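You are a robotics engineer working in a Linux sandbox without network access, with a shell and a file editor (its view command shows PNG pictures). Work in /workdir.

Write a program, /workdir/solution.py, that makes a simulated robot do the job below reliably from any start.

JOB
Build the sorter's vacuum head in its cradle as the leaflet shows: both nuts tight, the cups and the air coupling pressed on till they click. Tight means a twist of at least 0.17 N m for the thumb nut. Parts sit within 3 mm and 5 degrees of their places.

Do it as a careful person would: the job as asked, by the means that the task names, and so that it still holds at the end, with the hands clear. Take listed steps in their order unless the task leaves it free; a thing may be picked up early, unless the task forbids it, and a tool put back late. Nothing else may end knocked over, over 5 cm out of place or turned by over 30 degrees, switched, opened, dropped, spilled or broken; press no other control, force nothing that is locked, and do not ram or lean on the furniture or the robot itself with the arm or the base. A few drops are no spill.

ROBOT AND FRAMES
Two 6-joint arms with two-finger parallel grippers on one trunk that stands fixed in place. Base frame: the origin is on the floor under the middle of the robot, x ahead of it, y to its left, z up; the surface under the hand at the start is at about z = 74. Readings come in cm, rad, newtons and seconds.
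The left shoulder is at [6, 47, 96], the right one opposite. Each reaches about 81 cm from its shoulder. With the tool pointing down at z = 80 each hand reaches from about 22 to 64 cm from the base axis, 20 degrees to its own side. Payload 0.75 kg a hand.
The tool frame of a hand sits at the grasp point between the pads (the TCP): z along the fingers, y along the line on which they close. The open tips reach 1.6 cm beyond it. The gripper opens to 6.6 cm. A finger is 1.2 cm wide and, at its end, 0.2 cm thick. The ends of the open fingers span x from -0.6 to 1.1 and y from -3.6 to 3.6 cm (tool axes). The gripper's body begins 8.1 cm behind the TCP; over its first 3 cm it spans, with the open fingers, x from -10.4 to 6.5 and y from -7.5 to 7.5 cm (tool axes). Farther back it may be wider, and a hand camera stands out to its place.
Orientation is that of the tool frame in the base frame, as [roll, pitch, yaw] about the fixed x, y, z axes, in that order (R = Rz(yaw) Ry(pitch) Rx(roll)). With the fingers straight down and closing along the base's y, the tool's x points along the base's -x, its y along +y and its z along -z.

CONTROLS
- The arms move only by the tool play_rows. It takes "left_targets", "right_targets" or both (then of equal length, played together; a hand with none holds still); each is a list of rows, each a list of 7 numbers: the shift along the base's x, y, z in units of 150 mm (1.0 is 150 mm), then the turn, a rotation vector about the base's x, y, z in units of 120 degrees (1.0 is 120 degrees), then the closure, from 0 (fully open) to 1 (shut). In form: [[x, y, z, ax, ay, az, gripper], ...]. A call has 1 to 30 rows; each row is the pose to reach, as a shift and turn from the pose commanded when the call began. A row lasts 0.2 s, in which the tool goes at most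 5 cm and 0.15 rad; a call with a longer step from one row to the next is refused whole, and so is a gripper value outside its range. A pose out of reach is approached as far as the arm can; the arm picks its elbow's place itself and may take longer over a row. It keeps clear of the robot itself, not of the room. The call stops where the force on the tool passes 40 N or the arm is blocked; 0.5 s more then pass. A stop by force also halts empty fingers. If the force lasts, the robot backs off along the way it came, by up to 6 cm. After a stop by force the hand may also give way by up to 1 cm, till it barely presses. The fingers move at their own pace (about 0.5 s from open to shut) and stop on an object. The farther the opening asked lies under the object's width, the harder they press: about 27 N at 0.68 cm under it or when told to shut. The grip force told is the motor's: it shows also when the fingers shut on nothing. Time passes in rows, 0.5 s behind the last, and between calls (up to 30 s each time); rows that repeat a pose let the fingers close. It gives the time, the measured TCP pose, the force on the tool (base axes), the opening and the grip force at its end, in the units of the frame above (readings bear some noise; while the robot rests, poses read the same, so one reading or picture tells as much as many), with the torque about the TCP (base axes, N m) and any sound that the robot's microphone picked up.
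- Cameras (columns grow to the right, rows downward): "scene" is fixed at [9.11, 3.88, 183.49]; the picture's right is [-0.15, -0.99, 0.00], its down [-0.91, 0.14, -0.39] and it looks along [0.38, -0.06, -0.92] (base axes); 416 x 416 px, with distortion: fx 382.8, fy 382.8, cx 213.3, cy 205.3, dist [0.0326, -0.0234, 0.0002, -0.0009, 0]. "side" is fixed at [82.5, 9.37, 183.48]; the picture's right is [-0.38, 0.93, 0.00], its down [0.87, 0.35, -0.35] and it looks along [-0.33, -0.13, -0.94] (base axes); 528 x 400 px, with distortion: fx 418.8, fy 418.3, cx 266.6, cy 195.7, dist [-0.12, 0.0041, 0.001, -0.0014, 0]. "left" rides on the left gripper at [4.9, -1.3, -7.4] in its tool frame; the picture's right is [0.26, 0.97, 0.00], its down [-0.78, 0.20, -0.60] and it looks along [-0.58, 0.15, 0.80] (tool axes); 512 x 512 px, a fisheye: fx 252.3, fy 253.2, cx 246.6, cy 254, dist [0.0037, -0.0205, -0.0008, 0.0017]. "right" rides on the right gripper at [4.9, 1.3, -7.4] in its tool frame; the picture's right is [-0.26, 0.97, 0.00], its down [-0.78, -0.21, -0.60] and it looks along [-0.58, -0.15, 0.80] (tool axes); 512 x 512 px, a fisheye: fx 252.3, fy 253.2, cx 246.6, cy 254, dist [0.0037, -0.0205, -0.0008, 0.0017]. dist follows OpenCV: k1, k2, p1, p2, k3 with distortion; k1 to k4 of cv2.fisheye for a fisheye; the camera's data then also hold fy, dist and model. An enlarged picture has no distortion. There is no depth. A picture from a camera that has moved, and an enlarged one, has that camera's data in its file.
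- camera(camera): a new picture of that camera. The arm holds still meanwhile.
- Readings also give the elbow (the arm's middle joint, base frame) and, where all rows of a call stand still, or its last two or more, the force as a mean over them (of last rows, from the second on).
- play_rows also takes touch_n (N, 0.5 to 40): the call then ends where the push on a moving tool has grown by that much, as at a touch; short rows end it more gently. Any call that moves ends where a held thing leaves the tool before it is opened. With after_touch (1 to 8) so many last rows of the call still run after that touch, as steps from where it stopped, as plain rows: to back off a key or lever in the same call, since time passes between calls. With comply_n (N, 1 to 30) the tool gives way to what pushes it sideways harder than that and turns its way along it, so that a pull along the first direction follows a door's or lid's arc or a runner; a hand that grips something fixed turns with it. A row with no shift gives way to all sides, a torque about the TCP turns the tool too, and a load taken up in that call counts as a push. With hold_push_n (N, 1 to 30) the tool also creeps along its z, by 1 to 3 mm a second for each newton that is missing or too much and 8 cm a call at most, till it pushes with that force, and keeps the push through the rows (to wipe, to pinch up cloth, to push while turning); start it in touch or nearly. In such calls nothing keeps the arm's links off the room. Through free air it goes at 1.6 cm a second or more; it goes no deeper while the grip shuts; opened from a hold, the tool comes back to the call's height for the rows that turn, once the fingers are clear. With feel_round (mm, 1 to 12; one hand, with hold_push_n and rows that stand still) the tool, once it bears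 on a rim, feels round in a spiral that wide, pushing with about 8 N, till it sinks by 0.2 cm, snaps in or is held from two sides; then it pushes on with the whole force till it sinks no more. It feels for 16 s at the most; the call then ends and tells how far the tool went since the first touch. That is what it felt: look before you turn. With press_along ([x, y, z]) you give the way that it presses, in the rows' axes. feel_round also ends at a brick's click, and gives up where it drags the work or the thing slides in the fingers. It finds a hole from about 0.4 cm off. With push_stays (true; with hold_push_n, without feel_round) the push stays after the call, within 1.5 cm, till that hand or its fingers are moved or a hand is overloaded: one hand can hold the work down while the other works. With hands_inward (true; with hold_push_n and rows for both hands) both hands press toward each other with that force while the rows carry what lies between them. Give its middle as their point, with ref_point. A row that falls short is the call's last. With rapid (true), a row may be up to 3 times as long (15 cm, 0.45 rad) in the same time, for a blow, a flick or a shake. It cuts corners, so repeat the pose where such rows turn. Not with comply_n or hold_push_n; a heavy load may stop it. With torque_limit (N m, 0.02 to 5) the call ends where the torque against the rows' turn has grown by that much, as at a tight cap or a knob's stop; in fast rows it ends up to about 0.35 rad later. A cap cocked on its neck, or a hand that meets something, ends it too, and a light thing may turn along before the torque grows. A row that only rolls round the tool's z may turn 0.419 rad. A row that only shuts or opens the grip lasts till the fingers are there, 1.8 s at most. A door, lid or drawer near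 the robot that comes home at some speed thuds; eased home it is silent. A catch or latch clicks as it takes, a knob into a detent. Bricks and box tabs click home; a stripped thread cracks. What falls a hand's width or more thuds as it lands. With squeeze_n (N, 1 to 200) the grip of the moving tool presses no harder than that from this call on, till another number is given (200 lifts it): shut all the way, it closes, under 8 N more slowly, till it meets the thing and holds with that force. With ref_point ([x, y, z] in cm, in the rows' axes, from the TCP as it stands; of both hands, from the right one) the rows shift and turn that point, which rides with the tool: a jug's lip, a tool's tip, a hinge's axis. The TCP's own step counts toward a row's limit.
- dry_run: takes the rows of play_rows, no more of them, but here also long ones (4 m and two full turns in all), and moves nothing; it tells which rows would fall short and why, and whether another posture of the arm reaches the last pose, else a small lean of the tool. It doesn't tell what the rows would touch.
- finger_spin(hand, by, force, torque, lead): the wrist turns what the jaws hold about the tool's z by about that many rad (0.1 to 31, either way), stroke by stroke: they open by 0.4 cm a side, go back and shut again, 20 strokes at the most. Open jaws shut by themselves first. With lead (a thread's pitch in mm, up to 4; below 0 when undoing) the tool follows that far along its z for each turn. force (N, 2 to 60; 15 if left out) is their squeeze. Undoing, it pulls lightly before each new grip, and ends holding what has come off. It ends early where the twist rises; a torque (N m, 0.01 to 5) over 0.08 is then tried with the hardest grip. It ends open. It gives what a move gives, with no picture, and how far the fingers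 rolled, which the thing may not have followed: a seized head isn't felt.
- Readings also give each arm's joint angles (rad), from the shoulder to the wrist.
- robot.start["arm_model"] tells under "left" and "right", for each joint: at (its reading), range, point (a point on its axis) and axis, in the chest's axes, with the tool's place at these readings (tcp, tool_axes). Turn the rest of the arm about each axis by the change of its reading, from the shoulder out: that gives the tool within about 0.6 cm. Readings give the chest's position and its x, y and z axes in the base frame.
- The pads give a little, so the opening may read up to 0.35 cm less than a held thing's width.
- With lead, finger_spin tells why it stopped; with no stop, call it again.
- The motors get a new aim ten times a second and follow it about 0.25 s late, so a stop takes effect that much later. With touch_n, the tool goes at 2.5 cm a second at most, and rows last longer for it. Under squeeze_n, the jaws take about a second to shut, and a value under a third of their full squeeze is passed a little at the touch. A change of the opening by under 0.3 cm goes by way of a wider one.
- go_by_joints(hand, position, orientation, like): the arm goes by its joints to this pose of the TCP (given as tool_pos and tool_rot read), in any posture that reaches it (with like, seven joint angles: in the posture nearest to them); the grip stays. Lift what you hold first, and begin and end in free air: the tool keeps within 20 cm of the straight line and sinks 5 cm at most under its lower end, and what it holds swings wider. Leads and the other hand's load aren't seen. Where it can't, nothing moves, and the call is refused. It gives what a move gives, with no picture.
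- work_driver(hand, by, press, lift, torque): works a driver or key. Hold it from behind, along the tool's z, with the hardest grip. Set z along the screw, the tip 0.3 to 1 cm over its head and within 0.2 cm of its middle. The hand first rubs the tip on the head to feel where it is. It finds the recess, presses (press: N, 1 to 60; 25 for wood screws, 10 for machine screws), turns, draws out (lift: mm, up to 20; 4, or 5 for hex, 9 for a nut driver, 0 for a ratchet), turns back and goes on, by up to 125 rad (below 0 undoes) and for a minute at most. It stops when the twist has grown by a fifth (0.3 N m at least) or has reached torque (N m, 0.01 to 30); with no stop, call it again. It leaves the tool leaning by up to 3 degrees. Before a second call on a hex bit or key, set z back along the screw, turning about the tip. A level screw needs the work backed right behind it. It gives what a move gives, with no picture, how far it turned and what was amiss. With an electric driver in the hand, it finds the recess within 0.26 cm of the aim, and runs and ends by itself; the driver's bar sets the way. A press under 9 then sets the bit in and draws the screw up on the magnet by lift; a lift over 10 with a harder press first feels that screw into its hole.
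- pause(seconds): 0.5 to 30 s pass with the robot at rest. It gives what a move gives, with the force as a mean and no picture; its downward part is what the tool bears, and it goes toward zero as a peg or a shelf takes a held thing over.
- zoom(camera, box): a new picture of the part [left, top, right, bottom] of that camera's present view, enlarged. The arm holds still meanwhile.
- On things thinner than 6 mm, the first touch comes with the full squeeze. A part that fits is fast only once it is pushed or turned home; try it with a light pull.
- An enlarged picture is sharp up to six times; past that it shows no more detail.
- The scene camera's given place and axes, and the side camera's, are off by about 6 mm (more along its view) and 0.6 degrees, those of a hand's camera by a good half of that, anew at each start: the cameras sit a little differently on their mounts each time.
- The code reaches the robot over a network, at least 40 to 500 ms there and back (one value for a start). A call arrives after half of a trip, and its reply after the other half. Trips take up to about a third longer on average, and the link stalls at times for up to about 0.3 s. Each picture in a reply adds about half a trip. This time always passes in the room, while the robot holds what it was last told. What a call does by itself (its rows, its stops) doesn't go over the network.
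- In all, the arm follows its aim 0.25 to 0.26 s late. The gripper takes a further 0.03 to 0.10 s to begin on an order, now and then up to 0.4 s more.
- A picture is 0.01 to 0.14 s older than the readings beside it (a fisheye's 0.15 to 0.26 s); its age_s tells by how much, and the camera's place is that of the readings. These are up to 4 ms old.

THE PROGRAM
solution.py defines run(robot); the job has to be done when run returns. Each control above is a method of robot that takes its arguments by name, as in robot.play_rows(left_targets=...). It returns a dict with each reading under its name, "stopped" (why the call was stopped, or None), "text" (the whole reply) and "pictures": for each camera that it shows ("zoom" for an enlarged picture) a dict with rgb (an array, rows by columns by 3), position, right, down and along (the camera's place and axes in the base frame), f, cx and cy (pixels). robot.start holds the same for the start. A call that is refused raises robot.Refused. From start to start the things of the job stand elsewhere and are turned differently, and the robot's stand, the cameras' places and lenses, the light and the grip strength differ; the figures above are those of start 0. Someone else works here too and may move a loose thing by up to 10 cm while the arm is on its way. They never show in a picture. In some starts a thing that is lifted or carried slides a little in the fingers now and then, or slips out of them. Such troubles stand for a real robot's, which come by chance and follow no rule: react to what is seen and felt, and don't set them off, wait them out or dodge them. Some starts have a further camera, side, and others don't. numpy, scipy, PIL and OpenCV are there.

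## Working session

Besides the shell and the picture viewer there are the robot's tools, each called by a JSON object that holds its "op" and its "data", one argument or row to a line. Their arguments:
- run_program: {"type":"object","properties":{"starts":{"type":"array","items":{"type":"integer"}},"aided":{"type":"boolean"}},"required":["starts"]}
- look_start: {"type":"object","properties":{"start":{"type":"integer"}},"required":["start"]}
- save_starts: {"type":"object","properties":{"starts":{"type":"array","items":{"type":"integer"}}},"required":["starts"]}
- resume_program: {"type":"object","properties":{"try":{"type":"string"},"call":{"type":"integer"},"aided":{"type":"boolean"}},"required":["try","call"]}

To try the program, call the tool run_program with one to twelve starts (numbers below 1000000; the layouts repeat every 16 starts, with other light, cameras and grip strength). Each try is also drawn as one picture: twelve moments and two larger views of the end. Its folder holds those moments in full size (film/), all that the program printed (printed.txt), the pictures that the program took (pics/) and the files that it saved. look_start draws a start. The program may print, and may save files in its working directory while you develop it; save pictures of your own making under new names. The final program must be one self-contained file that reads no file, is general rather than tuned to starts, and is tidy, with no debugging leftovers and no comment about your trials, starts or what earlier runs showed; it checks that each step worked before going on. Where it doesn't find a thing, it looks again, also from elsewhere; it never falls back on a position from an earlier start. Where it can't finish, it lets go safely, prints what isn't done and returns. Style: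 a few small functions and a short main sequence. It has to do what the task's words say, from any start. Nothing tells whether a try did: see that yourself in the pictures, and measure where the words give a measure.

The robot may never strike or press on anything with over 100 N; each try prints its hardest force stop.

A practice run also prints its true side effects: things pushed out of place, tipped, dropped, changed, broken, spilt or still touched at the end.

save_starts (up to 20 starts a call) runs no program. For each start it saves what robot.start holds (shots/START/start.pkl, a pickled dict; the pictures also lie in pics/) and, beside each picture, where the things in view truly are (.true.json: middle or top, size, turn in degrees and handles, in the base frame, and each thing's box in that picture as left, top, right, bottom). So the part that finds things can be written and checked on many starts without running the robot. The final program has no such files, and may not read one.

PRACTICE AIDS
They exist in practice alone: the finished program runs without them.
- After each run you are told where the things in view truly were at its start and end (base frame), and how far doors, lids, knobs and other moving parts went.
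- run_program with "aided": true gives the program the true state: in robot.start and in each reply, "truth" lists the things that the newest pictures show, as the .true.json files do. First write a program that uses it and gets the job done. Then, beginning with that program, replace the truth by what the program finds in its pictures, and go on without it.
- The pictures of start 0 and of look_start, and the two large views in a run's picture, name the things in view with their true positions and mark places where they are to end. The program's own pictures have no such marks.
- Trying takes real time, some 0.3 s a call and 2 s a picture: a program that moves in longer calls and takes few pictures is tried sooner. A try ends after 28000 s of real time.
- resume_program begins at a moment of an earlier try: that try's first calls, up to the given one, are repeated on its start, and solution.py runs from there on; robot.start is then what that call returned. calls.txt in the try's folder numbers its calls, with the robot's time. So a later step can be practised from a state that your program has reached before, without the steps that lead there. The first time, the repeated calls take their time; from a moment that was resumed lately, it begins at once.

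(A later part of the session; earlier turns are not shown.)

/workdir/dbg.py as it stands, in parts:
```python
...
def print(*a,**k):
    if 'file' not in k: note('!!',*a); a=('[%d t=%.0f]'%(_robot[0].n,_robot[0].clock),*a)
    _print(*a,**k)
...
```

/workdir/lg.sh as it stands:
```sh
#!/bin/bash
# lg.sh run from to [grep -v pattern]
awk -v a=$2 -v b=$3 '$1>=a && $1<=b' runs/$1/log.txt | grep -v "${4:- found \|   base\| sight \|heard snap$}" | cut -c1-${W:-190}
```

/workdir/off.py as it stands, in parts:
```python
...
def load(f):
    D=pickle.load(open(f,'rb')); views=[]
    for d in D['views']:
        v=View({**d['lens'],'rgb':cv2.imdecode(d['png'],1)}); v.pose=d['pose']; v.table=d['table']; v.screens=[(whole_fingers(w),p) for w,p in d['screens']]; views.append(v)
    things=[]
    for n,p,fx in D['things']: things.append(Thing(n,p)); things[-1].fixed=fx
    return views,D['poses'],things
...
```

```bash
cd /workdir && ls runs | tail -20; for s in 1 4; do echo "=== $s"; ./lg.sh 039_start$s 60 400; done
```

```text
036_start26
036_start28
037_start1
037_start12
037_start13
037_start18
037_start21
037_start7
038_start10
038_start14
038_start2
038_start3
038_start4
038_start8
039_start1
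039_start10
039_start2
039_start3
039_start4
039_start8
=== 1
  67  143 seated block 0.30 [0.11 -0.08 0.38 | -0.2 0.6 -0.0]
  87  156 route block [54.93  4.94 74.01] left tilt 17 [ -37.   68.   34.  -13.   66. -104.] -> [33.  9. 74.] [-48.  41.  88. -18.  56. -67.] False 8.4
  90  180 inspect block [0.68 0.22 2.36 | 3.7 6.5 1.0] 0.93^ 0.93^ 0.93^ 0.93^ 0.93^
  90  180 route block [55.74  5.12 76.39] left tilt 39 [-27.  66.  41. -41.  66. -82.] -> [56.83  0.46 75.67] [ -31.   68.   39.  -40.   56. -103.] True 5.1
  92  192 inspect block [-0.15 0.11 -0.03 | 1.8 5.5 0.2] 0.91^ 0.91^ 0.91^ 0.91^ 0.91^
  96  209 down l [-0.26 0.21 -0.45 | 0.5 0.7 0.1] F [-12   6   3] w 4.99 
  97  210 shut l [-0.14 0.16 -0.36 | 0.3 0.6 0.1] F [-14   7   3] w 3.63 
 100  215 !! the left arm did not get there: stopped in row 2 (left hand): the force on the tool passed its limit at 40 N (the readings are from after the stop); the commanded pose is now th
 102  217 !! the left arm did not get there: stopped in row 3 (left hand): the force on the tool passed its limit at 40 N (the readings are from after the stop); the commanded pose is now th
 104  220 !! the left arm did not get there: stopped in row 3 (left hand): the force on the tool passed its limit at 40 N (the readings are from after the stop); the commanded pose is now th
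 114  245 seated block 0.36 [-0.00 0.13 0.18 | -0.2 0.1 -0.0]
 134  259 route block [52.31  6.23 74.  ] left tilt 15 [ -36.   65.   39.  -15.   70. -101.] -> [33.  9. 74.] [-48.  41.  88. -18.  56. -67.] False 8.0
 137  281 inspect block [0.77 0.48 2.03 | 10.0 2.8 -0.7] 0.95^ 0.95^ 0.95^ 0.95^ 0.95^
 137  281 route block [53.14  6.68 76.02] left tilt 32 [-28.  68.  34. -32.  77. -89.] -> [56.83  0.46 75.67] [ -31.   68.   39.  -40.   56. -103.] True 5.5
 139  293 inspect block [0.03 0.02 0.01 | 0.5 1.3 0.2] 0.99^
 143  300 down l [-0.07 0.14 -0.05 | 0.2 0.6 -0.2] F [-9  5  3] w 4.99 
 144  302 shut l [-0.01 0.07 -0.19 | 0.2 0.5 -0.1] F [0 0 2] w 3.6 
 147  307 !! the left arm did not get there: stopped in row 2 (left hand): the force on the tool passed its limit at 40 N (the readings are from after the stop); the commanded pose is now th
 149  310 !! the left arm did not get there: stopped in row 3 (left hand): the force on the tool passed its limit at 40 N (the readings are from after the stop); the commanded pose is now th
 151  313 !! the left arm did not get there: stopped in row 3 (left hand): the force on the tool passed its limit at 40 N (the readings are from after the stop); the commanded pose is now th
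 161  337 seated block 0.39 [-0.03 -0.03 0.30 | 0.4 0.0 -0.0]
 199  402 route block [51.5  7.5 74. ] left tilt 15 [-36.  65.  39. -15.  74. -98.] -> [33.  9. 74.] [-48.  41.  88. -18.  56. -67.] False 8.1
 202  421 inspect block [-0.12 0.30 1.82 | 0.2 -14.6 0.0] 0.94^ 0.94^ 0.94^ 0.94^ 0.94^
 202  421 route block [51.38  7.8  75.82] left tilt 36 [-28.  52.  68. -43.  53. -64.] -> [56.83  0.46 75.67] [ -31.   68.   39.  -40.   56. -103.] True 4.5
 204  433 inspect block [-0.05 0.07 -0.01 | 0.1 0.2 0.0] 0.92^ 0.92^ 0.92^
 208  440 down l [0.00 0.00 0.00 | -0.1 -0.0 -0.3] F [2 0 3] w 4.99 
 209  441 shut l [0.02 0.05 -0.16 | -0.1 -0.1 -0.1] F [-5  3  4] w 3.6 
 214  451 line_up 0.91 [-0.00 0.13 -0.13 | -0.3 2.7 0.2]
 216  456 near l [-0.08 -0.07 0.04 | -0.4 -0.3 0.0] F [-14  -2  -1] w 3.6 
 218  460 pressed l [0.18 0.09 -0.33 | -1.2 -1.4 0.1] F [11  5 -3] w 3.6 
 224  465 seated block 0.95 [-0.08 -0.01 -0.01 | -0.0 -0.1 -0.1]
 224  465 == done block real 492
 224  465 times {'go_by_joints': (13, 19), 'play_rows': (102, 270), 'zoom': (66, 56), 'camera': (43, 67)} real 492 cpu 77
=== 4
  67  126 seated block 0.59 [0.02 0.11 0.40 | -7.7 -0.8 0.0]
  87  138 route block [56.25  1.75 74.5 ] left tilt 40 [ -31.   63.   51.  -44.   48. -102.] -> [57.08  0.27 75.74] [ -32.   67.   40.  -40.   54. -101.] True 5.4
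  90  155 inspect block [-0.01 -0.38 2.04 | 1.0 9.4 -1.5] 0.95^ 0.95^ 0.95^ 0.95^ 0.95^
  90  155 route block [56.36  1.38 76.53] left tilt 38 [ -31.   66.   40.  -39.   58. -110.] -> [57.08  0.27 75.74] [ -32.   67.   40.  -40.   54. -101.] True 4.8
  92  166 inspect block [0.03 0.05 -0.01 | -0.2 0.6 -0.2] 0.90^ 0.90^ 0.90^
  96  172 down l [-0.18 0.15 -0.33 | 0.6 0.5 0.1] F [-10   6   3] w 5.0 
  97  173 shut l [-0.15 0.13 -0.41 | 0.2 0.6 -0.0] F [-13   7   2] w 3.6 
  99  176 !! the left arm did not get there: stopped in row 4 (left hand): the force on the tool passed its limit at 40 N (the readings are from after the stop); the commanded pose is now th
 102  180 !! the left arm did not get there: stopped in row 2 (left hand): the force on the tool passed its limit at 40 N (the readings are from after the stop); the commanded pose is now th
 105  183 !! the left arm did not get there: stopped in row 3 (left hand): the force on the tool passed its limit at 40 N (the readings are from after the stop); the commanded pose is now th
 115  207 seated block 0.53 [0.04 -0.00 -0.00 | -7.6 -1.9 0.1]
 135  219 route block [55.38  5.26 74.01] left tilt 16 [ -38.   66.   37.   -8.   63. -130.] -> [33. 12. 74.] [-45.  34. 103. -22.  42. -89.] False 7.9
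 138  236 inspect block [-0.32 -0.62 2.57 | 0.7 16.9 1.2] 0.86^ 0.86^ 0.86^ 0.86^ 0.86^
 138  236 route block [55.06  4.64 76.58] left tilt 39 [ -28.   61.   49.  -42.   61. -111.] -> [57.08  0.27 75.74] [ -32.   67.   40.  -40.   54. -101.] True 4.4
 140  248 inspect block [-0.04 0.01 -0.02 | 0.2 0.1 0.1] 1.02^
 144  253 down l [-0.07 0.09 0.01 | 0.2 0.1 0.1] F [-5  3  3] w 5.0 
 145  254 shut l [-0.04 0.07 -0.02 | -0.0 0.2 -0.0] F [-5  3  3] w 3.57 
 148  258 !! the left arm did not get there: stopped in row 2 (left hand): the force on the tool passed its limit at 40 N (the readings are from after the stop); the commanded pose is now th
 150  260 !! the left arm did not get there: stopped in row 3 (left hand): the force on the tool passed its limit at 40 N (the readings are from after the stop); the commanded pose is now th
 152  263 !! the left arm did not get there: stopped in row 3 (left hand): the force on the tool passed its limit at 40 N (the readings are from after the stop); the commanded pose is now th
 162  287 seated block 0.42 [0.02 0.16 0.14 | 0.8 -0.1 -0.0]
 200  340 route block [51.75  4.5  74.  ] left tilt 15 [ -39.   65.   38.  -13.   68. -122.] -> [33. 12. 74.] [-45.  34. 103. -22.  42. -89.] False 8.0
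 203  359 inspect block [-0.90 0.53 0.58 | -0.9 -16.1 1.5] 0.96^ 0.96^ 0.96^ 0.96^ 0.96^
 203  359 route block [50.85  5.03 74.58] left tilt 43 [-33.  47.  86. -68.  29. -58.] -> [57.08  0.27 75.74] [ -32.   67.   40.  -40.   54. -101.] True 4.7
 205  370 inspect block [0.01 0.09 -0.02 | 0.2 -0.5 0.1] 0.98^
 209  376 down l [0.06 0.02 -0.03 | -0.1 0.0 0.0] F [-4  3  4] w 4.97 
 210  377 shut l [0.11 -0.06 -0.04 | -0.0 -0.5 -0.2] F [-3  3  4] w 3.6 
 215  386 line_up 0.90 [0.04 -0.05 -0.18 | 0.5 0.2 -0.2]
 217  390 near l [-0.25 0.02 -0.04 | -0.1 0.6 0.2] F [-15  -3  -1] w 3.6 
 219  393 pressed l [0.06 0.13 -0.49 | -0.7 -0.6 -0.1] F [-8 -2 -5] w 3.6 
 225  398 seated block 0.93 [-0.04 -0.06 0.02 | -0.0 -0.1 0.0]
 225  398 == done block real 446
 225  398 times {'go_by_joints': (13, 15), 'play_rows': (103, 257), 'zoom': (66, 43), 'camera': (43, 57)} real 446 cpu 69
```

```bash
cd /workdir && cat cl.py pic.py mont.py; python cl.py 039_start4 93 106; ls runs/039_start4 runs/039_start4/film; cat runs/039_start4/printed.txt
```

```text
import pickle,sys,numpy as np
np.set_printoptions(precision=2,suppress=True,linewidth=200)
L=pickle.load(open('runs/%s/calls.pkl'%sys.argv[1],'rb')); a,b=int(sys.argv[2]),int(sys.argv[3])
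for n,k,kw,out in L:
    if a<=n<=b and k in('play_rows','go_by_joints'):
        h=kw.get('hand') or ('left' if 'left_targets' in kw else 'right'); R=kw.get(h+'_targets',[])
        print(n,k[:2],h[0],len(R),np.array(R[-1])*[15,15,15,120,120,120,1] if R else '',{x:y for x,y in kw.items() if x in('squeeze_n','hold_push_n','feel_round','torque_limit')} or '',np.delete(np.degrees(out[h+'_joint angles']).round(1),2),out[h+'_tool_pos'],np.round(out[h+'_wrist_force']),out[h+'_width'],(out['stopped'] or '')[:70])
import sys,glob,os
def pic(run,n):
    calls=[int(l.split()[0]) for l in open(f'/workdir/runs/{run}/calls.txt') if l.split()[-1] in('zoom','camera')]
    files=[f for f in sorted(glob.glob(f'/workdir/runs/{run}/pics/*.png'),key=lambda f:int(os.path.basename(f).split('_')[0])) if not os.path.basename(f).startswith('000')]
    assert len(calls)==len(files),(len(calls),len(files))
    return files[calls.index(n)]
if __name__=='__main__': print(*[pic(sys.argv[1],int(n)) for n in sys.argv[2:]])
import sys
from PIL import Image
def mont(files, out, cols=2, size=None):
    ims=[Image.open(f).convert('RGB') for f in files]
    if size: ims=[i.resize((size,int(i.height*size/i.width)),Image.LANCZOS) for i in ims]
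    w=max(i.width for i in ims); h=max(i.height for i in ims)
    rows=(len(ims)+cols-1)//cols
    M=Image.new('RGB',(w*cols,h*rows))
    for k,i in enumerate(ims): M.paste(i,((k%cols)*w,(k//cols)*h))
    M.save(out)
if __name__=='__main__':
    mont(sys.argv[4:], sys.argv[1], int(sys.argv[2]), int(sys.argv[3]) or None)
93 pl l 1 [-0.   -0.    0.    0.    0.   -0.    0.24] {'squeeze_n': 200} [ 31.9  59.9  36.9  34.5  65.4 117.4] [55.87, 3.78, 86.49] [ 3. -2.  2.] 5.0 
94 pl l 3 [ 0.13  0.27 -3.45 -0.19  0.96  0.07  0.24]  [ 31.4  61.6  39.7  36.6  62.  114.3] [56.02, 4.08, 83.51] [-1.  1.  2.] 5.0 
95 pl l 3 [ 0.02 -0.   -3.81  0.04 -0.01 -0.03  0.24]  [ 31.4  65.   40.1  37.7  59.2 111.5] [55.98, 4.13, 79.69] [0. 0. 2.] 5.0 
96 pl l 3 [ 0.12 -0.09 -0.95 -0.27  0.04 -0.01  0.24]  [ 31.4  66.6  39.2  37.8  59.1 111.5] [55.92, 4.19, 78.41] [-10.   6.   3.] 5.0 
97 pl l 1 [0. 0. 0. 0. 0. 0. 1.]  [ 31.4  66.9  38.9  38.2  59.2 111.2] [55.95, 4.17, 78.33] [-13.   7.   2.] 3.6 
98 pl l 4 [ 0.36 -0.16  8.88 -1.09 -2.21 -0.09  1.  ]  [ 30.7  66.6  38.6  36.5  62.8 115.6] [55.58, 5.33, 78.41] [10. -5.  1.] 3.6 stopped in row 4 (left hand): the force on the tool passed its limit a
99 go l 0   [ 30.7  66.7  37.9  35.8  63.6 116.1] [55.6, 5.38, 78.59] [-13.   8.  -2.] 3.6 
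100 pl l 3 [ 0.05  0.    4.14 -0.31 -0.75 -0.04  1.  ]  [ 30.4  66.5  38.   35.4  65.3 118.5] [55.28, 5.93, 78.53] [ 24. -14. -14.] 3.6 
101 pl l 25 [ -13.27   22.58    1.91    3.35   -8.74 -118.88    1.  ]  [ 30.1  65.8  39.4  35.3  65.2 118.2] [55.22, 6.36, 78.53] [-13.   9.   1.] 3.6 stopped in row 2 (left hand): the force on the tool passed its limit a
102 go l 0   [ 30.1  66.   38.9  35.1  65.7 118.5] [55.23, 6.38, 78.58] [-12.   7.  -4.] 3.6 
103 pl l 3 [ 0.05  0.01  4.11 -0.29 -0.74 -0.03  1.  ]  [ 29.8  65.9  38.2  34.3  68.3 120.4] [54.92, 7.0, 78.82] [ 15.  -9. -14.] 3.6 
104 pl l 25 [ -12.93   21.6     1.92   -0.5    -8.25 -119.97    1.  ]  [ 29.7  65.4  39.2  34.   68.5 119.7] [54.67, 7.24, 78.8] [-14.   7.  -1.] 3.6 stopped in row 3 (left hand): the force on the tool passed its limit a
105 go l 0   [ 29.7  65.6  38.2  33.4  69.3 120.3] [54.77, 7.33, 78.97] [-14.   8.  -2.] 3.6 
106 go l 0   [ 29.7  65.6  38.1  33.1  69.5 120.3] [54.79, 7.39, 78.96] [-8.  4. -1.] 3.6 
runs/039_start4:
calls.pkl
calls.txt
film
film.png
log.txt
o0048_inspect.jpg
o0048_inspect.pkl
o0067_measure.jpg
o0067_measure.pkl
o0090_inspect.jpg
o0090_inspect.pkl
o0092_inspect.jpg
o0092_inspect.pkl
o0115_measure.jpg
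o0115_measure.pkl
o0138_inspect.jpg
o0138_inspect.pkl
o0140_inspect.jpg
o0140_inspect.pkl
o0162_measure.jpg
o0162_measure.pkl
o0203_inspect.jpg
o0203_inspect.pkl
o0205_inspect.jpg
o0205_inspect.pkl
o0215_measure.jpg
o0215_measure.pkl
o0225_measure.jpg
o0225_measure.pkl
pics
printed.txt
solution.py
state0046.pkl
state0225.pkl

runs/039_start4/film:
00_0s.png
01_19s.png
02_48s.png
03_69s.png
04_100s.png
05_120s.png
06_166s.png
07_201s.png
08_248s.png
09_294s.png
10_357s.png
11_412s.png
[57 t=102] dropped on purpose; trying again
[99 t=176] the left arm did not get there: stopped in row 4 (left hand): the force on the tool passed its limit at 40 N (the readings are from after the stop); the commanded pose is now the measured one; trying again
[102 t=180] the left arm did not get there: stopped in row 2 (left hand): the force on the tool passed its limit at 40 N (the readings are from after the stop); the commanded pose is now the measured one
[105 t=183] the left arm did not get there: stopped in row 3 (left hand): the force on the tool passed its limit at 40 N (the readings are from after the stop); the commanded pose is now the measured one
[148 t=258] the left arm did not get there: stopped in row 2 (left hand): the force on the tool passed its limit at 40 N (the readings are from after the stop); the commanded pose is now the measured one; trying again
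[150 t=260] the left arm did not get there: stopped in row 3 (left hand): the force on the tool passed its limit at 40 N (the readings are from after the stop); the commanded pose is now the measured one
[152 t=263] the left arm did not get there: stopped in row 3 (left hand): the force on the tool passed its limit at 40 N (the readings are from after the stop); the commanded pose is now the measured one
```

View /workdir/runs/039_start4/o0092_inspect.jpg

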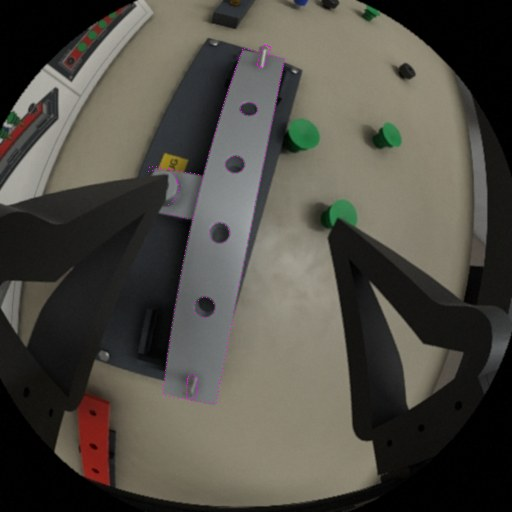

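View /workdir/runs/039_start4/film.png

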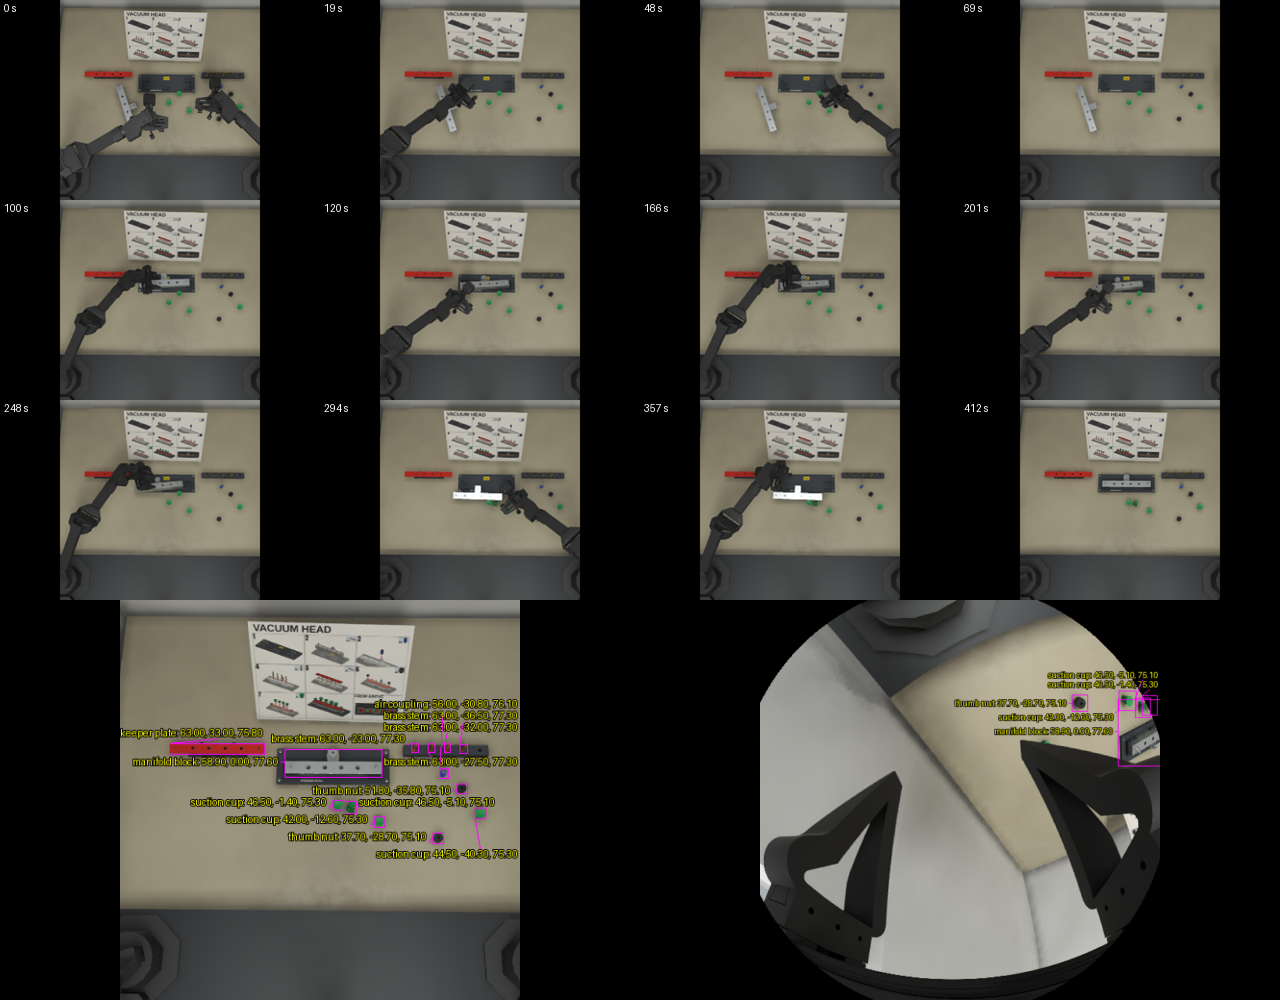

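```bash
cd /workdir && cat k19.py; cat > k20.py <<'E'
import pickle,glob,numpy as np,os
np.set_printoptions(precision=1,suppress=True,linewidth=200)
rows=[]
for f in sorted(glob.glob('runs/0[23]*/calls.pkl')):
    try: L=pickle.load(open(f,'rb'))
    except Exception: continue
    prev={}
    for n,k,kw,out in L:
        if k=='play_rows':
            h='left' if 'left_targets' in kw else 'right'; R=np.array(kw[h+'_targets'])
            if h in prev and R[-1][6]==1 and 3.45<out[h+'_width']<3.75 and R[-1][2]*15>3 and np.hypot(*R[-1][:2])*15<3:
                p=prev[h]; q=np.degrees(p[h+'_joint angles']); q2=np.degrees(out[h+'_joint angles'])
                reach=np.hypot(p[h+'_tool_pos'][0]-6,abs(p[h+'_tool_pos'][1])*np.sign(p[h+'_tool_pos'][1])-47*(1 if h=='left' else -1))
                rows.append((reach,f.split('/')[1],n,h[0],q[[1,3]],q2[[1,3]]-q[[1,3]],R[-1][2]*15,out[h+'_tool_pos'][2]-p[h+'_tool_pos'][2],np.array(out[h+'_wrist_force']),(out['stopped'] or '')[:20]))
        if k in('play_rows','go_by_joints'):
            prev['left']=prev['right']=out
for r in sorted(rows,key=lambda r:-r[0])[:70]: print('%.1f'%r[0],*r[1:6],'cmd %.1f rose %.1f'%r[6:8],*r[8:])
E
python k20.py
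```

```text
exec(open('/workdir/off.py').read())
def torques(h,o):
    q=ik(h,tool(h,o)); T=fk(h,q); W=np.r_[o[h+'_wrist_force'],o[h+'_moment']]; out=[]
    for d in np.eye(6)*1e-5:
        g=wgap(T,fk(h,q+d))*1e5; out.append(W@np.r_[g[:3]/100,g[3:]])
    return np.array(out)
if __name__=='__main__':
  A=[]
  for d in sorted(glob.glob('runs/03[4678]_start*')):
    L=pickle.load(open(d+'/calls.pkl','rb'))
    for n,k,kw,o in L:
        if k!='play_rows' or 'hold_push_n' in kw: continue
        h='left' if 'left_targets' in kw else 'right'; t=torques(h,o); A.append(t)
        if abs(t[1])>9 or o['stopped'] and '40 N' in o['stopped']: print(d[5:],n,h[0],t.round(1),o[h+'_wrist_force'],o[h+'_moment'],o[h+'_width'],'%.1f'%(kw[h+'_targets'][-1][2]*15),(o['stopped'] or '')[:60])
  print(np.percentile(A,[0.1,1,10,50,90,99,99.9],axis=0).round(2))
68.2 034_start15 73 l [65.4 40.5] [ 0.  -0.4] cmd 4.3 rose 0.1 [-5.5  1.3 -3.1] stopped in row 3 (le
68.1 030_start5 69 l [67.6 38.1] [0.  0.2] cmd 4.0 rose -0.3 [-11.1   6.1  -2. ] stopped in row 3 (le
65.8 039_start4 98 l [66.9 38.9] [-0.3 -0.3] cmd 8.9 rose 0.1 [10.5 -5.4  0.9] stopped in row 4 (le
65.6 039_start2 110 l [56.1 62.8] [-1.  -0.1] cmd 8.4 rose 0.0 [ 0.6 -0.9 -0.5] stopped in row 5 (le
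65.3 039_start10 100 l [67.  38.6] [-0.6 -1.5] cmd 8.8 rose 1.0 [-1.6  0.6 -1.9] stopped in row 4 (le
64.7 039_start4 100 l [66.7 37.9] [-0.2  0.1] cmd 4.1 rose -0.1 [ 23.7 -13.8 -14.5] 
64.2 039_start10 102 l [66.1 37.4] [ 0.  -0.9] cmd 4.4 rose 0.3 [ 14.1  -9.  -13.1] 
64.1 039_start2 112 l [55.1 62.7] [-0.6  0.4] cmd 4.1 rose -0.0 [ 10.4 -13.3 -16.2] 
63.9 039_start1 98 l [66.1 41.1] [-0.9 -1.1] cmd 8.7 rose 1.0 [ 28.8 -13.9 -22.1] 
63.8 039_start4 103 l [66.  38.9] [-0.1 -0.7] cmd 4.1 rose 0.2 [ 14.9  -8.8 -14.1] 
63.1 039_start10 105 l [66.2 37.4] [-0.7  0.2] cmd 4.3 rose 0.4 [ 11.4  -7.1 -12.3] 
62.9 039_start4 146 l [61.3 49.7] [-0.6 -1.8] cmd 8.6 rose 1.0 [ 24.5 -13.9 -21.7] 
62.7 039_start1 101 l [65.2 40.2] [0.1 0.3] cmd 4.1 rose -0.2 [ 7.2 -4.  -2. ] stopped in row 3 (le
62.3 039_start10 148 l [57.5 61.1] [-1.   0.7] cmd 8.2 rose 0.2 [ 3.3 -2.2 -1. ] stopped in row 5 (le
62.2 039_start1 103 l [65.2 40.6] [ 0.  -0.5] cmd 4.0 rose 0.2 [ 2.2 -1.3 -2.9] stopped in row 3 (le
62.0 039_start4 149 l [60.7 48.6] [0.  0.4] cmd 4.3 rose -0.2 [ 5.5 -4.3 -3. ] stopped in row 3 (le
61.9 038_start8 98 l [55.1 66.1] [-0.9  0.5] cmd 7.6 rose 0.0 [ 2.1 -0.6 -2.8] stopped in row 4 (le
61.8 039_start4 151 l [60.6 49.3] [0.  0.1] cmd 4.3 rose 0.0 [-1.1  0.3 -0.1] stopped in row 3 (le
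61.7 039_start1 145 l [67.2 35.5] [-0.5 -2.1] cmd 8.5 rose 1.5 [ 28.3 -15.5 -20.8] 
61.2 039_start8 98 l [55.3 66.3] [-1.4  1. ] cmd 7.6 rose 0.3 [ 2.1 -1.4 -3. ] stopped in row 5 (le
61.1 039_start10 150 l [56.5 61.8] [-0.6  0.6] cmd 3.8 rose 0.2 [ 21.3 -10.8 -15.7] 
60.8 039_start1 148 l [66.9 33.4] [0.2 1.4] cmd 4.2 rose -0.9 [-0.8  0.6 -2.9] stopped in row 3 (le
60.6 038_start8 100 l [54.2 66.6] [-0.6  0.1] cmd 3.8 rose 0.2 [ 15.8  -9.8 -16.5] 
60.0 039_start10 153 l [55.8 63. ] [-0.5  0.2] cmd 3.8 rose 0.2 [ 25.  -11.4 -15.7] 
59.7 039_start1 150 l [66.9 34.9] [ 0.1 -0.3] cmd 4.2 rose 0.0 [ 3.4 -2.7 -3. ] stopped in row 3 (le
59.7 039_start8 100 l [54.  67.3] [-2.7  0.4] cmd 3.7 rose 2.1 [ 10.   -5.9 -10.1] 
59.1 039_start1 210 l [52.6 67.8] [-5.5 -0.1] cmd 8.4 rose 5.1 [  1.7  -1.8 -11.2] 
59.0 039_start4 211 l [47.4 86.2] [-7.3  2.1] cmd 7.5 rose 4.9 [  7.9  -5.2 -10.5] 
56.7 038_start8 103 l [51.1 73.9] [-2.7  0.1] cmd 3.7 rose 2.3 [  9.6  -6.3 -12. ] 
56.1 038_start3 94 l [49.  82.3] [-6.4  1. ] cmd 7.3 rose 4.8 [ 6.4 -3.8 -9.8] 
54.4 038_start14 95 l [56.6 66.1] [-6.   1.5] cmd 7.3 rose 4.8 [ 9.3 -4.4 -9.3] 
53.2 036_start18 54 l [49.6 79.2] [-6.7  1.7] cmd 7.1 rose 5.0 [ 8.4 -3.1 -9.8] 
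53.1 026_start2 56 l [49.4 79.4] [-6.7  1.7] cmd 7.1 rose 4.9 [ 8.5 -5.3 -9.1] 
53.1 029_start2 56 l [49.7 79.1] [-6.4  1.3] cmd 7.1 rose 4.9 [ 8.6 -5.1 -9.7] 
53.0 030_start2 54 l [49.4 80.1] [-6.1  0.4] cmd 7.2 rose 5.0 [ 8.  -4.9 -9.8] 
52.7 037_start18 54 l [50.2 79.6] [-6.6  1.4] cmd 7.1 rose 5.0 [ 8.1 -3.9 -8.9] 
52.5 038_start2 54 l [50.1 79.9] [-6.5  1.1] cmd 7.1 rose 5.1 [  7.9  -4.2 -10.1] 
52.4 039_start2 54 l [50.1 80.2] [-6.2  0.4] cmd 7.1 rose 5.1 [ 8.7 -4.3 -9.9] 
50.9 039_start3 93 l [ 40.6 101. ] [-7.5  0.7] cmd 7.0 rose 5.1 [  7.3  -3.  -10.2] 
50.3 037_start7 70 l [54.6 70. ] [-6.3  1.6] cmd 7.1 rose 5.1 [ 9.  -7.6 -9.3] 
49.1 030_start6 55 l [58.9 58.9] [-6.   1.8] cmd 7.1 rose 5.0 [ 7.2 -9.1 -9.3] 
49.0 036_start22 55 l [59.7 57.9] [-5.5  1.1] cmd 7.1 rose 4.9 [ 6.1 -7.9 -9.6] 
48.6 039_start1 54 l [57.  64.9] [-6.2  1.6] cmd 7.1 rose 5.2 [ 8.9 -5.9 -9.8] 
48.5 037_start1 54 l [57.  64.9] [-5.7  0.8] cmd 7.1 rose 5.1 [ 10.   -5.6 -10.2] 
48.1 029_start1 57 l [54.4 68.6] [-5.5  0.6] cmd 7.0 rose 5.0 [ 7.5 -4.8 -9.8] 
48.1 026_start1 57 l [54.6 68.4] [-5.9  1. ] cmd 7.0 rose 5.1 [ 8.4 -5.9 -9.9] 
47.9 036_start17 56 l [54.7 68.7] [-5.6  0.7] cmd 7.0 rose 5.0 [  6.9  -5.4 -10. ] 
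47.7 030_start1 91 l [53.8 69.9] [-5.6  0.9] cmd 7.0 rose 4.9 [ 4.4 -3.8 -9.6] 
47.5 039_start2 115 l [34.3 99.3] [-2.9 -0.8] cmd 3.9 rose 2.5 [  0.1  -0.7 -10.5] 
47.5 037_start12 71 l [50.9 77.3] [-6.2  0.9] cmd 7.0 rose 5.2 [  8.7  -5.9 -10.2] 
47.5 037_start21 71 l [51.1 76.7] [-6.5  1.7] cmd 6.9 rose 5.0 [  5.3  -4.6 -10. ] 
46.9 038_start4 54 l [61.2 55.9] [-5.4  0.9] cmd 7.1 rose 5.0 [10.8 -4.6 -9.6] 
46.9 039_start4 54 l [61.3 56. ] [-5.3  0.8] cmd 7.1 rose 5.0 [ 9.7 -3.5 -9.5] 
46.7 039_start8 156 l [51.3 77. ] [-6.1  1. ] cmd 6.9 rose 5.0 [ 4.9 -3.5 -9.8] 
46.6 037_start13 55 l [38.3 91.2] [-5.9 -1.1] cmd 7.6 rose 5.3 [ 1.1 -2.  -9.5] 
46.0 030_start4 54 l [57.6 61.5] [-5.5  1.1] cmd 7.0 rose 4.9 [11.5 -4.7 -9.2] 
46.0 036_start20 54 l [57.8 61.7] [-5.7  1.1] cmd 7.0 rose 5.1 [ 10.3  -3.8 -10. ] 
45.7 029_start4 56 l [58.  61.8] [-5.3  1. ] cmd 7.1 rose 4.9 [ 3.  -1.4 -9.5] 
45.2 034_start13 95 l [ 32.9 116.5] [-9.   0.8] cmd 7.0 rose 5.4 [ 2.5 -3.9 -9.6] 
44.8 039_start2 155 l [36.3 95.2] [-5.9 -2.6] cmd 7.6 rose 5.7 [  1.3  -1.7 -10.3] 
44.7 034_start13 96 l [ 23.9 117.3] [-32.   -6.6] cmd 23.8 rose 24.4 [-3.7  4.1 -6.6] 
43.4 034_start15 56 l [50.2 76.6] [-6.   1.1] cmd 6.9 rose 4.9 [ 5.6 -5.7 -9.6] 
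42.9 038_start8 158 l [ 38.6 105.4] [-8.   1.1] cmd 6.7 rose 5.2 [ 5.  -2.6 -9.5] 
42.2 036_start25 55 l [51.3 75.3] [-6.1  1.2] cmd 6.8 rose 5.1 [  6.7  -3.4 -10.3] 
42.2 034_start9 54 l [50.8 76.1] [-6.1  1.1] cmd 6.9 rose 5.1 [ 7.1 -3.  -9.1] 
41.9 034_start11 54 l [56.1 65.7] [-5.7  0.8] cmd 6.9 rose 5.2 [ 9.5 -5.9 -8.7] 
41.5 036_start21 56 l [ 39.5 100.9] [-7.7  1.1] cmd 6.7 rose 5.3 [ 4.9 -4.4 -8.6] 
41.3 037_start21 55 l [ 30.8 105.9] [-6.9 -1.3] cmd 7.3 rose 5.5 [ 1.4 -0.1 -9.7] 
41.3 030_start5 55 l [ 39.6 101.4] [-7.2  0.5] cmd 6.8 rose 5.3 [ 3.7 -2.4 -9.3] 
41.2 029_start5 57 l [ 39.9 101.2] [-7.5  0.8] cmd 6.8 rose 5.3 [ 5.6 -4.  -9. ] 
```

```bash
cd /workdir && for s in 10 2 8 3; do echo "=== $s"; W=170 ./lg.sh 039_start$s 56 400; done
```

```text
=== 10
  56   92 DROP 10 -3.8 0 0
  58   94 !! dropped on purpose; trying again
  68  116 seated block 0.41 [-0.01 0.09 0.26 | 0.8 -0.1 -0.0]
  88  127 route block [51.94  0.7  74.58] left tilt 25 [-46.  57.  56.   1.  42.  52.] -> [33. 12. 74.] [-46.  34. 102. -22.  42.  90.] False 7.7
  91  141 inspect block [0.55 -0.19 1.84 | 4.3 23.8 -1.6] 0.94^ 0.94^ 0.94^ 0.94^ 0.94^
  91  141 route block [52.49  0.51 76.42] left tilt 39 [ -32.   67.   38.  -40.   66. -102.] -> [56.3   0.35 75.64] [ -32.   67.   40.  -41.   56. -103.] True 5.3
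  94  157 inspect block [0.08 -0.11 0.09 | -0.4 0.1 0.2] 1.00^
  98  162 down l [0.02 0.05 -0.15 | -0.1 0.2 0.3] F [ 1 -2  4] w 5.0 
  99  163 shut l [0.03 0.04 -0.16 | -0.1 0.1 0.2] F [ 2 -1  3] w 3.6 
 101  166 !! the left arm did not get there: stopped in row 4 (left hand): the force on the tool passed its limit at 40 N (the readings are from after the stop); the comm
 104  169 !! the left arm did not get there: stopped in row 3 (left hand): the force on the tool passed its limit at 40 N (the readings are from after the stop); the comm
 107  172 !! the left arm did not get there: stopped in row 3 (left hand): the force on the tool passed its limit at 40 N (the readings are from after the stop); the comm
 117  194 seated block 0.45 [0.10 0.06 0.32 | 0.7 -0.0 -0.0]
 137  206 route block [50.25  3.75 74.  ] left tilt 15 [ -40.   63.   43.  -13.   65. -122.] -> [33. 12. 74.] [-45.  38.  94. -18.  53. -64.] False 7.8
 140  218 inspect block [0.93 -0.71 2.62 | -5.2 7.0 -0.3] 0.97^ 0.97^ 0.97^ 0.97^ 0.97^
 140  218 route block [51.18  3.04 76.62] left tilt 46 [-29.  58.  61. -54.  58. -89.] -> [56.3   0.35 75.64] [ -32.   67.   40.  -41.   56. -103.] True 4.5
 142  229 inspect block [-0.08 0.12 0.10 | -0.0 -0.3 0.1] 1.00^
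 146  234 down l [0.28 0.01 0.17 | 0.2 -0.4 0.1] F [-8  5  3] w 5.0 
 147  236 shut l [0.28 -0.13 0.18 | -0.0 -0.4 0.3] F [-2  2  3] w 3.6 
 149  238 !! the left arm did not get there: stopped in row 5 (left hand): the force on the tool passed its limit at 40 N (the readings are from after the stop); the comm
 152  241 !! the left arm did not get there: stopped in row 3 (left hand): the force on the tool passed its limit at 40 N (the readings are from after the stop); the comm
 155  245 !! the left arm did not get there: stopped in row 3 (left hand): the force on the tool passed its limit at 40 N (the readings are from after the stop); the comm
 165  266 seated block 0.44 [-0.04 0.24 0.16 | 0.4 -0.0 0.0]
 203  312 route block [44.    6.75 74.  ] left tilt 0 [-47.  55.  58.   0.  67.  55.] -> [33. 12. 74.] [-52.  35.  97.  -0.  48. -82.] False 6.7
 206  331 inspect block [0.41 -0.22 -0.07 | -0.2 0.3 -0.2] 0.48^ 0.48^ 0.46^
 206  331 !! The vacuum head is not finished: the block is not where it was.
 206  331 times {'go_by_joints': (11, 9), 'play_rows': (91, 204), 'zoom': (66, 37), 'camera': (38, 46)} real 365 cpu 65
=== 2
  57   92 !! dropped on purpose; trying again
  67  114 seated block 0.28 [-0.01 0.14 0.18 | 0.1 0.6 -0.0]
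  87  126 route block [49.   -0.75 74.  ] right tilt 40 [35. 55. 70. 51. 42. 90.] -> [33. 12. 74.] [52. 65. 49. 45. 58. 91.] False 9.5
  90  139 inspect block [2.24 -0.06 1.58 | -125.6 1.1 127.5] 0.97L 0.97L 0.97L 0.97L 0.96L
  96  155 route block [53.08 -0.85 74.25] left tilt 40 [-34.  63.  52. -44.  49. -97.] -> [56.78 -0.29 75.74] [ -32.   67.   40.  -40.   53. -102.] True 5.6
 101  170 inspect block [-0.35 0.07 0.81 | -0.6 -33.1 1.3] 0.93^ 0.93^ 0.93^ 0.93^ 0.93^
 101  170 route block [52.73 -0.77 75.06] left tilt 38 [-52.  56.  63.  33.  30.  19.] -> [33. 12. 74.] [-48.  31. 108. -19.  32.  58.] False 7.2
 104  189 inspect block [-0.23 0.21 -0.19 | 0.3 0.4 -0.3] 0.96^ 0.96^ 0.96^
 108  194 down l [0.05 -0.18 0.18 | -0.1 -0.3 0.3] F [-6  6  3] w 4.97 
 109  196 shut l [0.00 -0.35 0.16 | -0.2 -0.3 -0.3] F [-7  8  3] w 3.59 
 111  198 !! the left arm did not get there: stopped in row 5 (left hand): the force on the tool passed its limit at 40 N (the readings are from after the stop); the comm
 114  203 !! the left arm did not get there: stopped in row 9 (left hand): the force on the tool passed its limit at 40 N (the readings are from after the stop); the comm
 118  208 put l [0.07 0.02 -0.03 | 0.0 -0.1 0.0] F [ 1 -1  0] w 3.59 
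 127  228 seated block 0.26 [0.03 0.24 0.10 | -1.0 0.0 -0.0]
 147  240 route block [32.75 11.5  74.  ] left tilt 0 [-53.  36.  96.  -0.  48.   7.] -> [39. 31. 74.] [-26.  25. 116.  -0.  38.  64.] False 6.0
 149  251 inspect block [0.47 0.01 -0.00 | -0.3 0.1 -0.4] 1.03^
 153  255 down l [-0.15 0.26 -0.05 | 0.5 0.4 0.3] F [-5  6  6] w 4.97 
 154  257 shut l [-0.07 0.23 -0.06 | 0.4 0.3 0.4] F [-4  7  6] w 3.59 
 158  263 put l [-0.16 0.22 -0.03 | 0.3 0.2 0.0] F [-6  3  8] w 3.59 
 162  267 route block [39. 31. 74.] left tilt 40 [ -0.  31. 125. -64.  46. -36.] -> [56.78 -0.29 75.74] [ -32.   67.   40.  -40.   53. -102.] True 4.5
 165  275 inspect block [-0.10 0.34 0.02 | -0.0 0.2 0.9] 1.02^
 169  280 down l [0.28 0.06 0.05 | 0.0 -0.4 0.1] F [-2  0  2] w 4.99 
 170  281 shut l [0.30 0.05 0.03 | -0.0 -0.7 0.1] F [-2  0  6] w 3.59 
 175  292 line_up 0.82 [0.03 -0.10 -0.10 | 0.2 0.7 -0.5]
 177  295 near l [-0.02 0.11 0.14 | 0.0 -0.3 -0.4] F [-15  -2  -2] w 3.59 
 179  298 pressed l [0.14 -0.03 -0.29 | -0.7 -0.6 -0.4] F [-8 -2 -4] w 3.59 
 185  303 seated block 0.94 [0.01 -0.06 -0.02 | -0.0 0.1 -0.0]
 185  303 == done block real 320
 185  303 times {'go_by_joints': (9, 9), 'play_rows': (96, 195), 'zoom': (50, 29), 'camera': (30, 36)} real 320 cpu 42
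=== 8
  57  114 !! dropped on purpose; trying again
  67  138 seated block 0.41 [-0.11 0.24 0.07 | -0.2 0.0 -0.0]
  87  152 route block [50.   2.5 74. ] left tilt 40 [-32.  57.  65. -49.  50. -86.] -> [57.12 -0.15 75.77] [ -32.   67.   40.  -40.   53. -101.] True 5.6
  90  174 inspect block [0.85 -0.40 1.98 | -3.9 -2.5 0.4] 0.93^ 0.93^ 0.93^ 0.93^ 0.93^
  90  174 route block [50.85  2.1  75.98] left tilt 44 [-31.  55.  67. -54.  48. -80.] -> [57.12 -0.15 75.77] [ -32.   67.   40.  -40.   53. -101.] True 4.5
  92  185 inspect block [-0.00 0.02 0.04 | 0.0 0.3 -0.0] 1.00^
  96  191 down l [0.12 -0.08 0.16 | -0.1 -0.3 -0.0] F [-6  4  4] w 4.99 
  97  193 shut l [0.12 -0.13 0.15 | -0.2 -0.4 -0.2] F [-7  5  4] w 3.58 
  99  196 !! the left arm did not get there: stopped in row 5 (left hand): the force on the tool passed its limit at 40 N (the readings are from after the stop); the comm
 104  208 put l [0.33 -0.11 0.07 | -0.4 -0.6 0.0] F [-1  1  0] w 3.58 
 113  231 seated block 0.39 [-0.06 0.21 0.07 | 0.4 0.0 -0.0]
 133  244 route block [39.25 31.   74.  ] left tilt 0 [-26.  26. 115.   0.  39.   4.] -> [33.  9. 74.] [-54.  38.  91.  -0.  51. -84.] False 6.0
 135  263 inspect block [0.10 -0.14 -0.02 | 0.0 -0.1 -0.1] 1.03^
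 139  269 down l [-0.11 0.04 0.08 | 0.1 -0.2 0.2] F [2 0 2] w 4.98 
 140  271 shut l [-0.10 0.04 0.06 | 0.0 -0.1 -0.0] F [-1  2  6] w 3.57 
 144  279 put l [-0.02 0.05 -0.05 | -0.4 -0.2 -0.1] F [ 2 -1 -2] w 3.57 
 148  284 route block [33.  9. 74.] left tilt 40 [-36.  51.  77. -38.  74. -48.] -> [57.12 -0.15 75.77] [ -32.   67.   40.  -40.   53. -101.] True 4.3
 150  287 inspect block [0.06 -0.05 0.02 | 0.0 0.0 -0.1] 0.96^
 154  294 down l [0.01 0.05 0.03 | -0.0 -0.2 0.1] F [-5  4  3] w 4.96 
 155  295 shut l [0.01 0.06 -0.01 | -0.0 -0.2 0.1] F [-6  5  4] w 3.58 
 160  306 line_up 0.87 [-0.04 -0.03 -0.02 | 0.1 -0.0 -0.1]
 162  311 near l [-0.14 0.17 0.10 | -0.0 -0.1 0.3] F [-15  -3  -1] w 3.58 
 164  315 pressed l [0.14 0.08 -0.37 | -0.0 -0.9 0.0] F [-3  0 -5] w 3.58 
 170  320 seated block 0.95 [0.01 -0.07 -0.01 | 0.1 -0.0 -0.0]
 170  320 == done block real 310
 170  320 times {'go_by_joints': (8, 10), 'play_rows': (83, 185), 'zoom': (50, 38), 'camera': (29, 40)} real 310 cpu 33
=== 3
  56   90 !! the left arm did not get there: stopped in row 12 (left hand): the held thing left the tool; the commanded pose is now the measured one; trying again
  65  111 seated block 0.39 [-0.11 0.14 0.21 | -0.1 -0.1 0.0]
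  85  123 route block [48.75 17.25 74.  ] left tilt 40 [-18.  43.  95. -59.  45. -63.] -> [57.11 -0.34 75.77] [ -32.   68.   39.  -40.   53. -101.] True 4.6
  87  134 inspect block [0.97 -0.37 0.39 | -0.5 -12.3 -0.6] 0.92^ 0.92^ 0.92^ 0.92^ 0.92^
  91  147 down l [0.10 -0.03 0.12 | 0.1 -0.2 0.2] F [-5  3  2] w 5.05 
  92  148 shut l [0.10 -0.06 0.07 | 0.1 -0.3 -0.1] F [-6  2  4] w 3.6 
  97  158 line_up 0.81 [-0.29 -0.09 -0.17 | -0.1 1.3 -0.4]
  99  161 near l [-0.14 0.04 0.15 | -0.3 -0.1 0.4] F [-8 -1 -2] w 3.6 
 101  164 pressed l [0.05 0.16 -0.30 | -0.2 -1.2 0.0] F [ 7  2 -6] w 3.6 
 107  168 seated block 0.95 [-0.11 -0.05 0.01 | 0.3 -0.1 -0.0]
 107  168 == done block real 172
 107  168 times {'go_by_joints': (6, 4), 'play_rows': (45, 93), 'zoom': (34, 20), 'camera': (22, 24)} real 172 cpu 25
```

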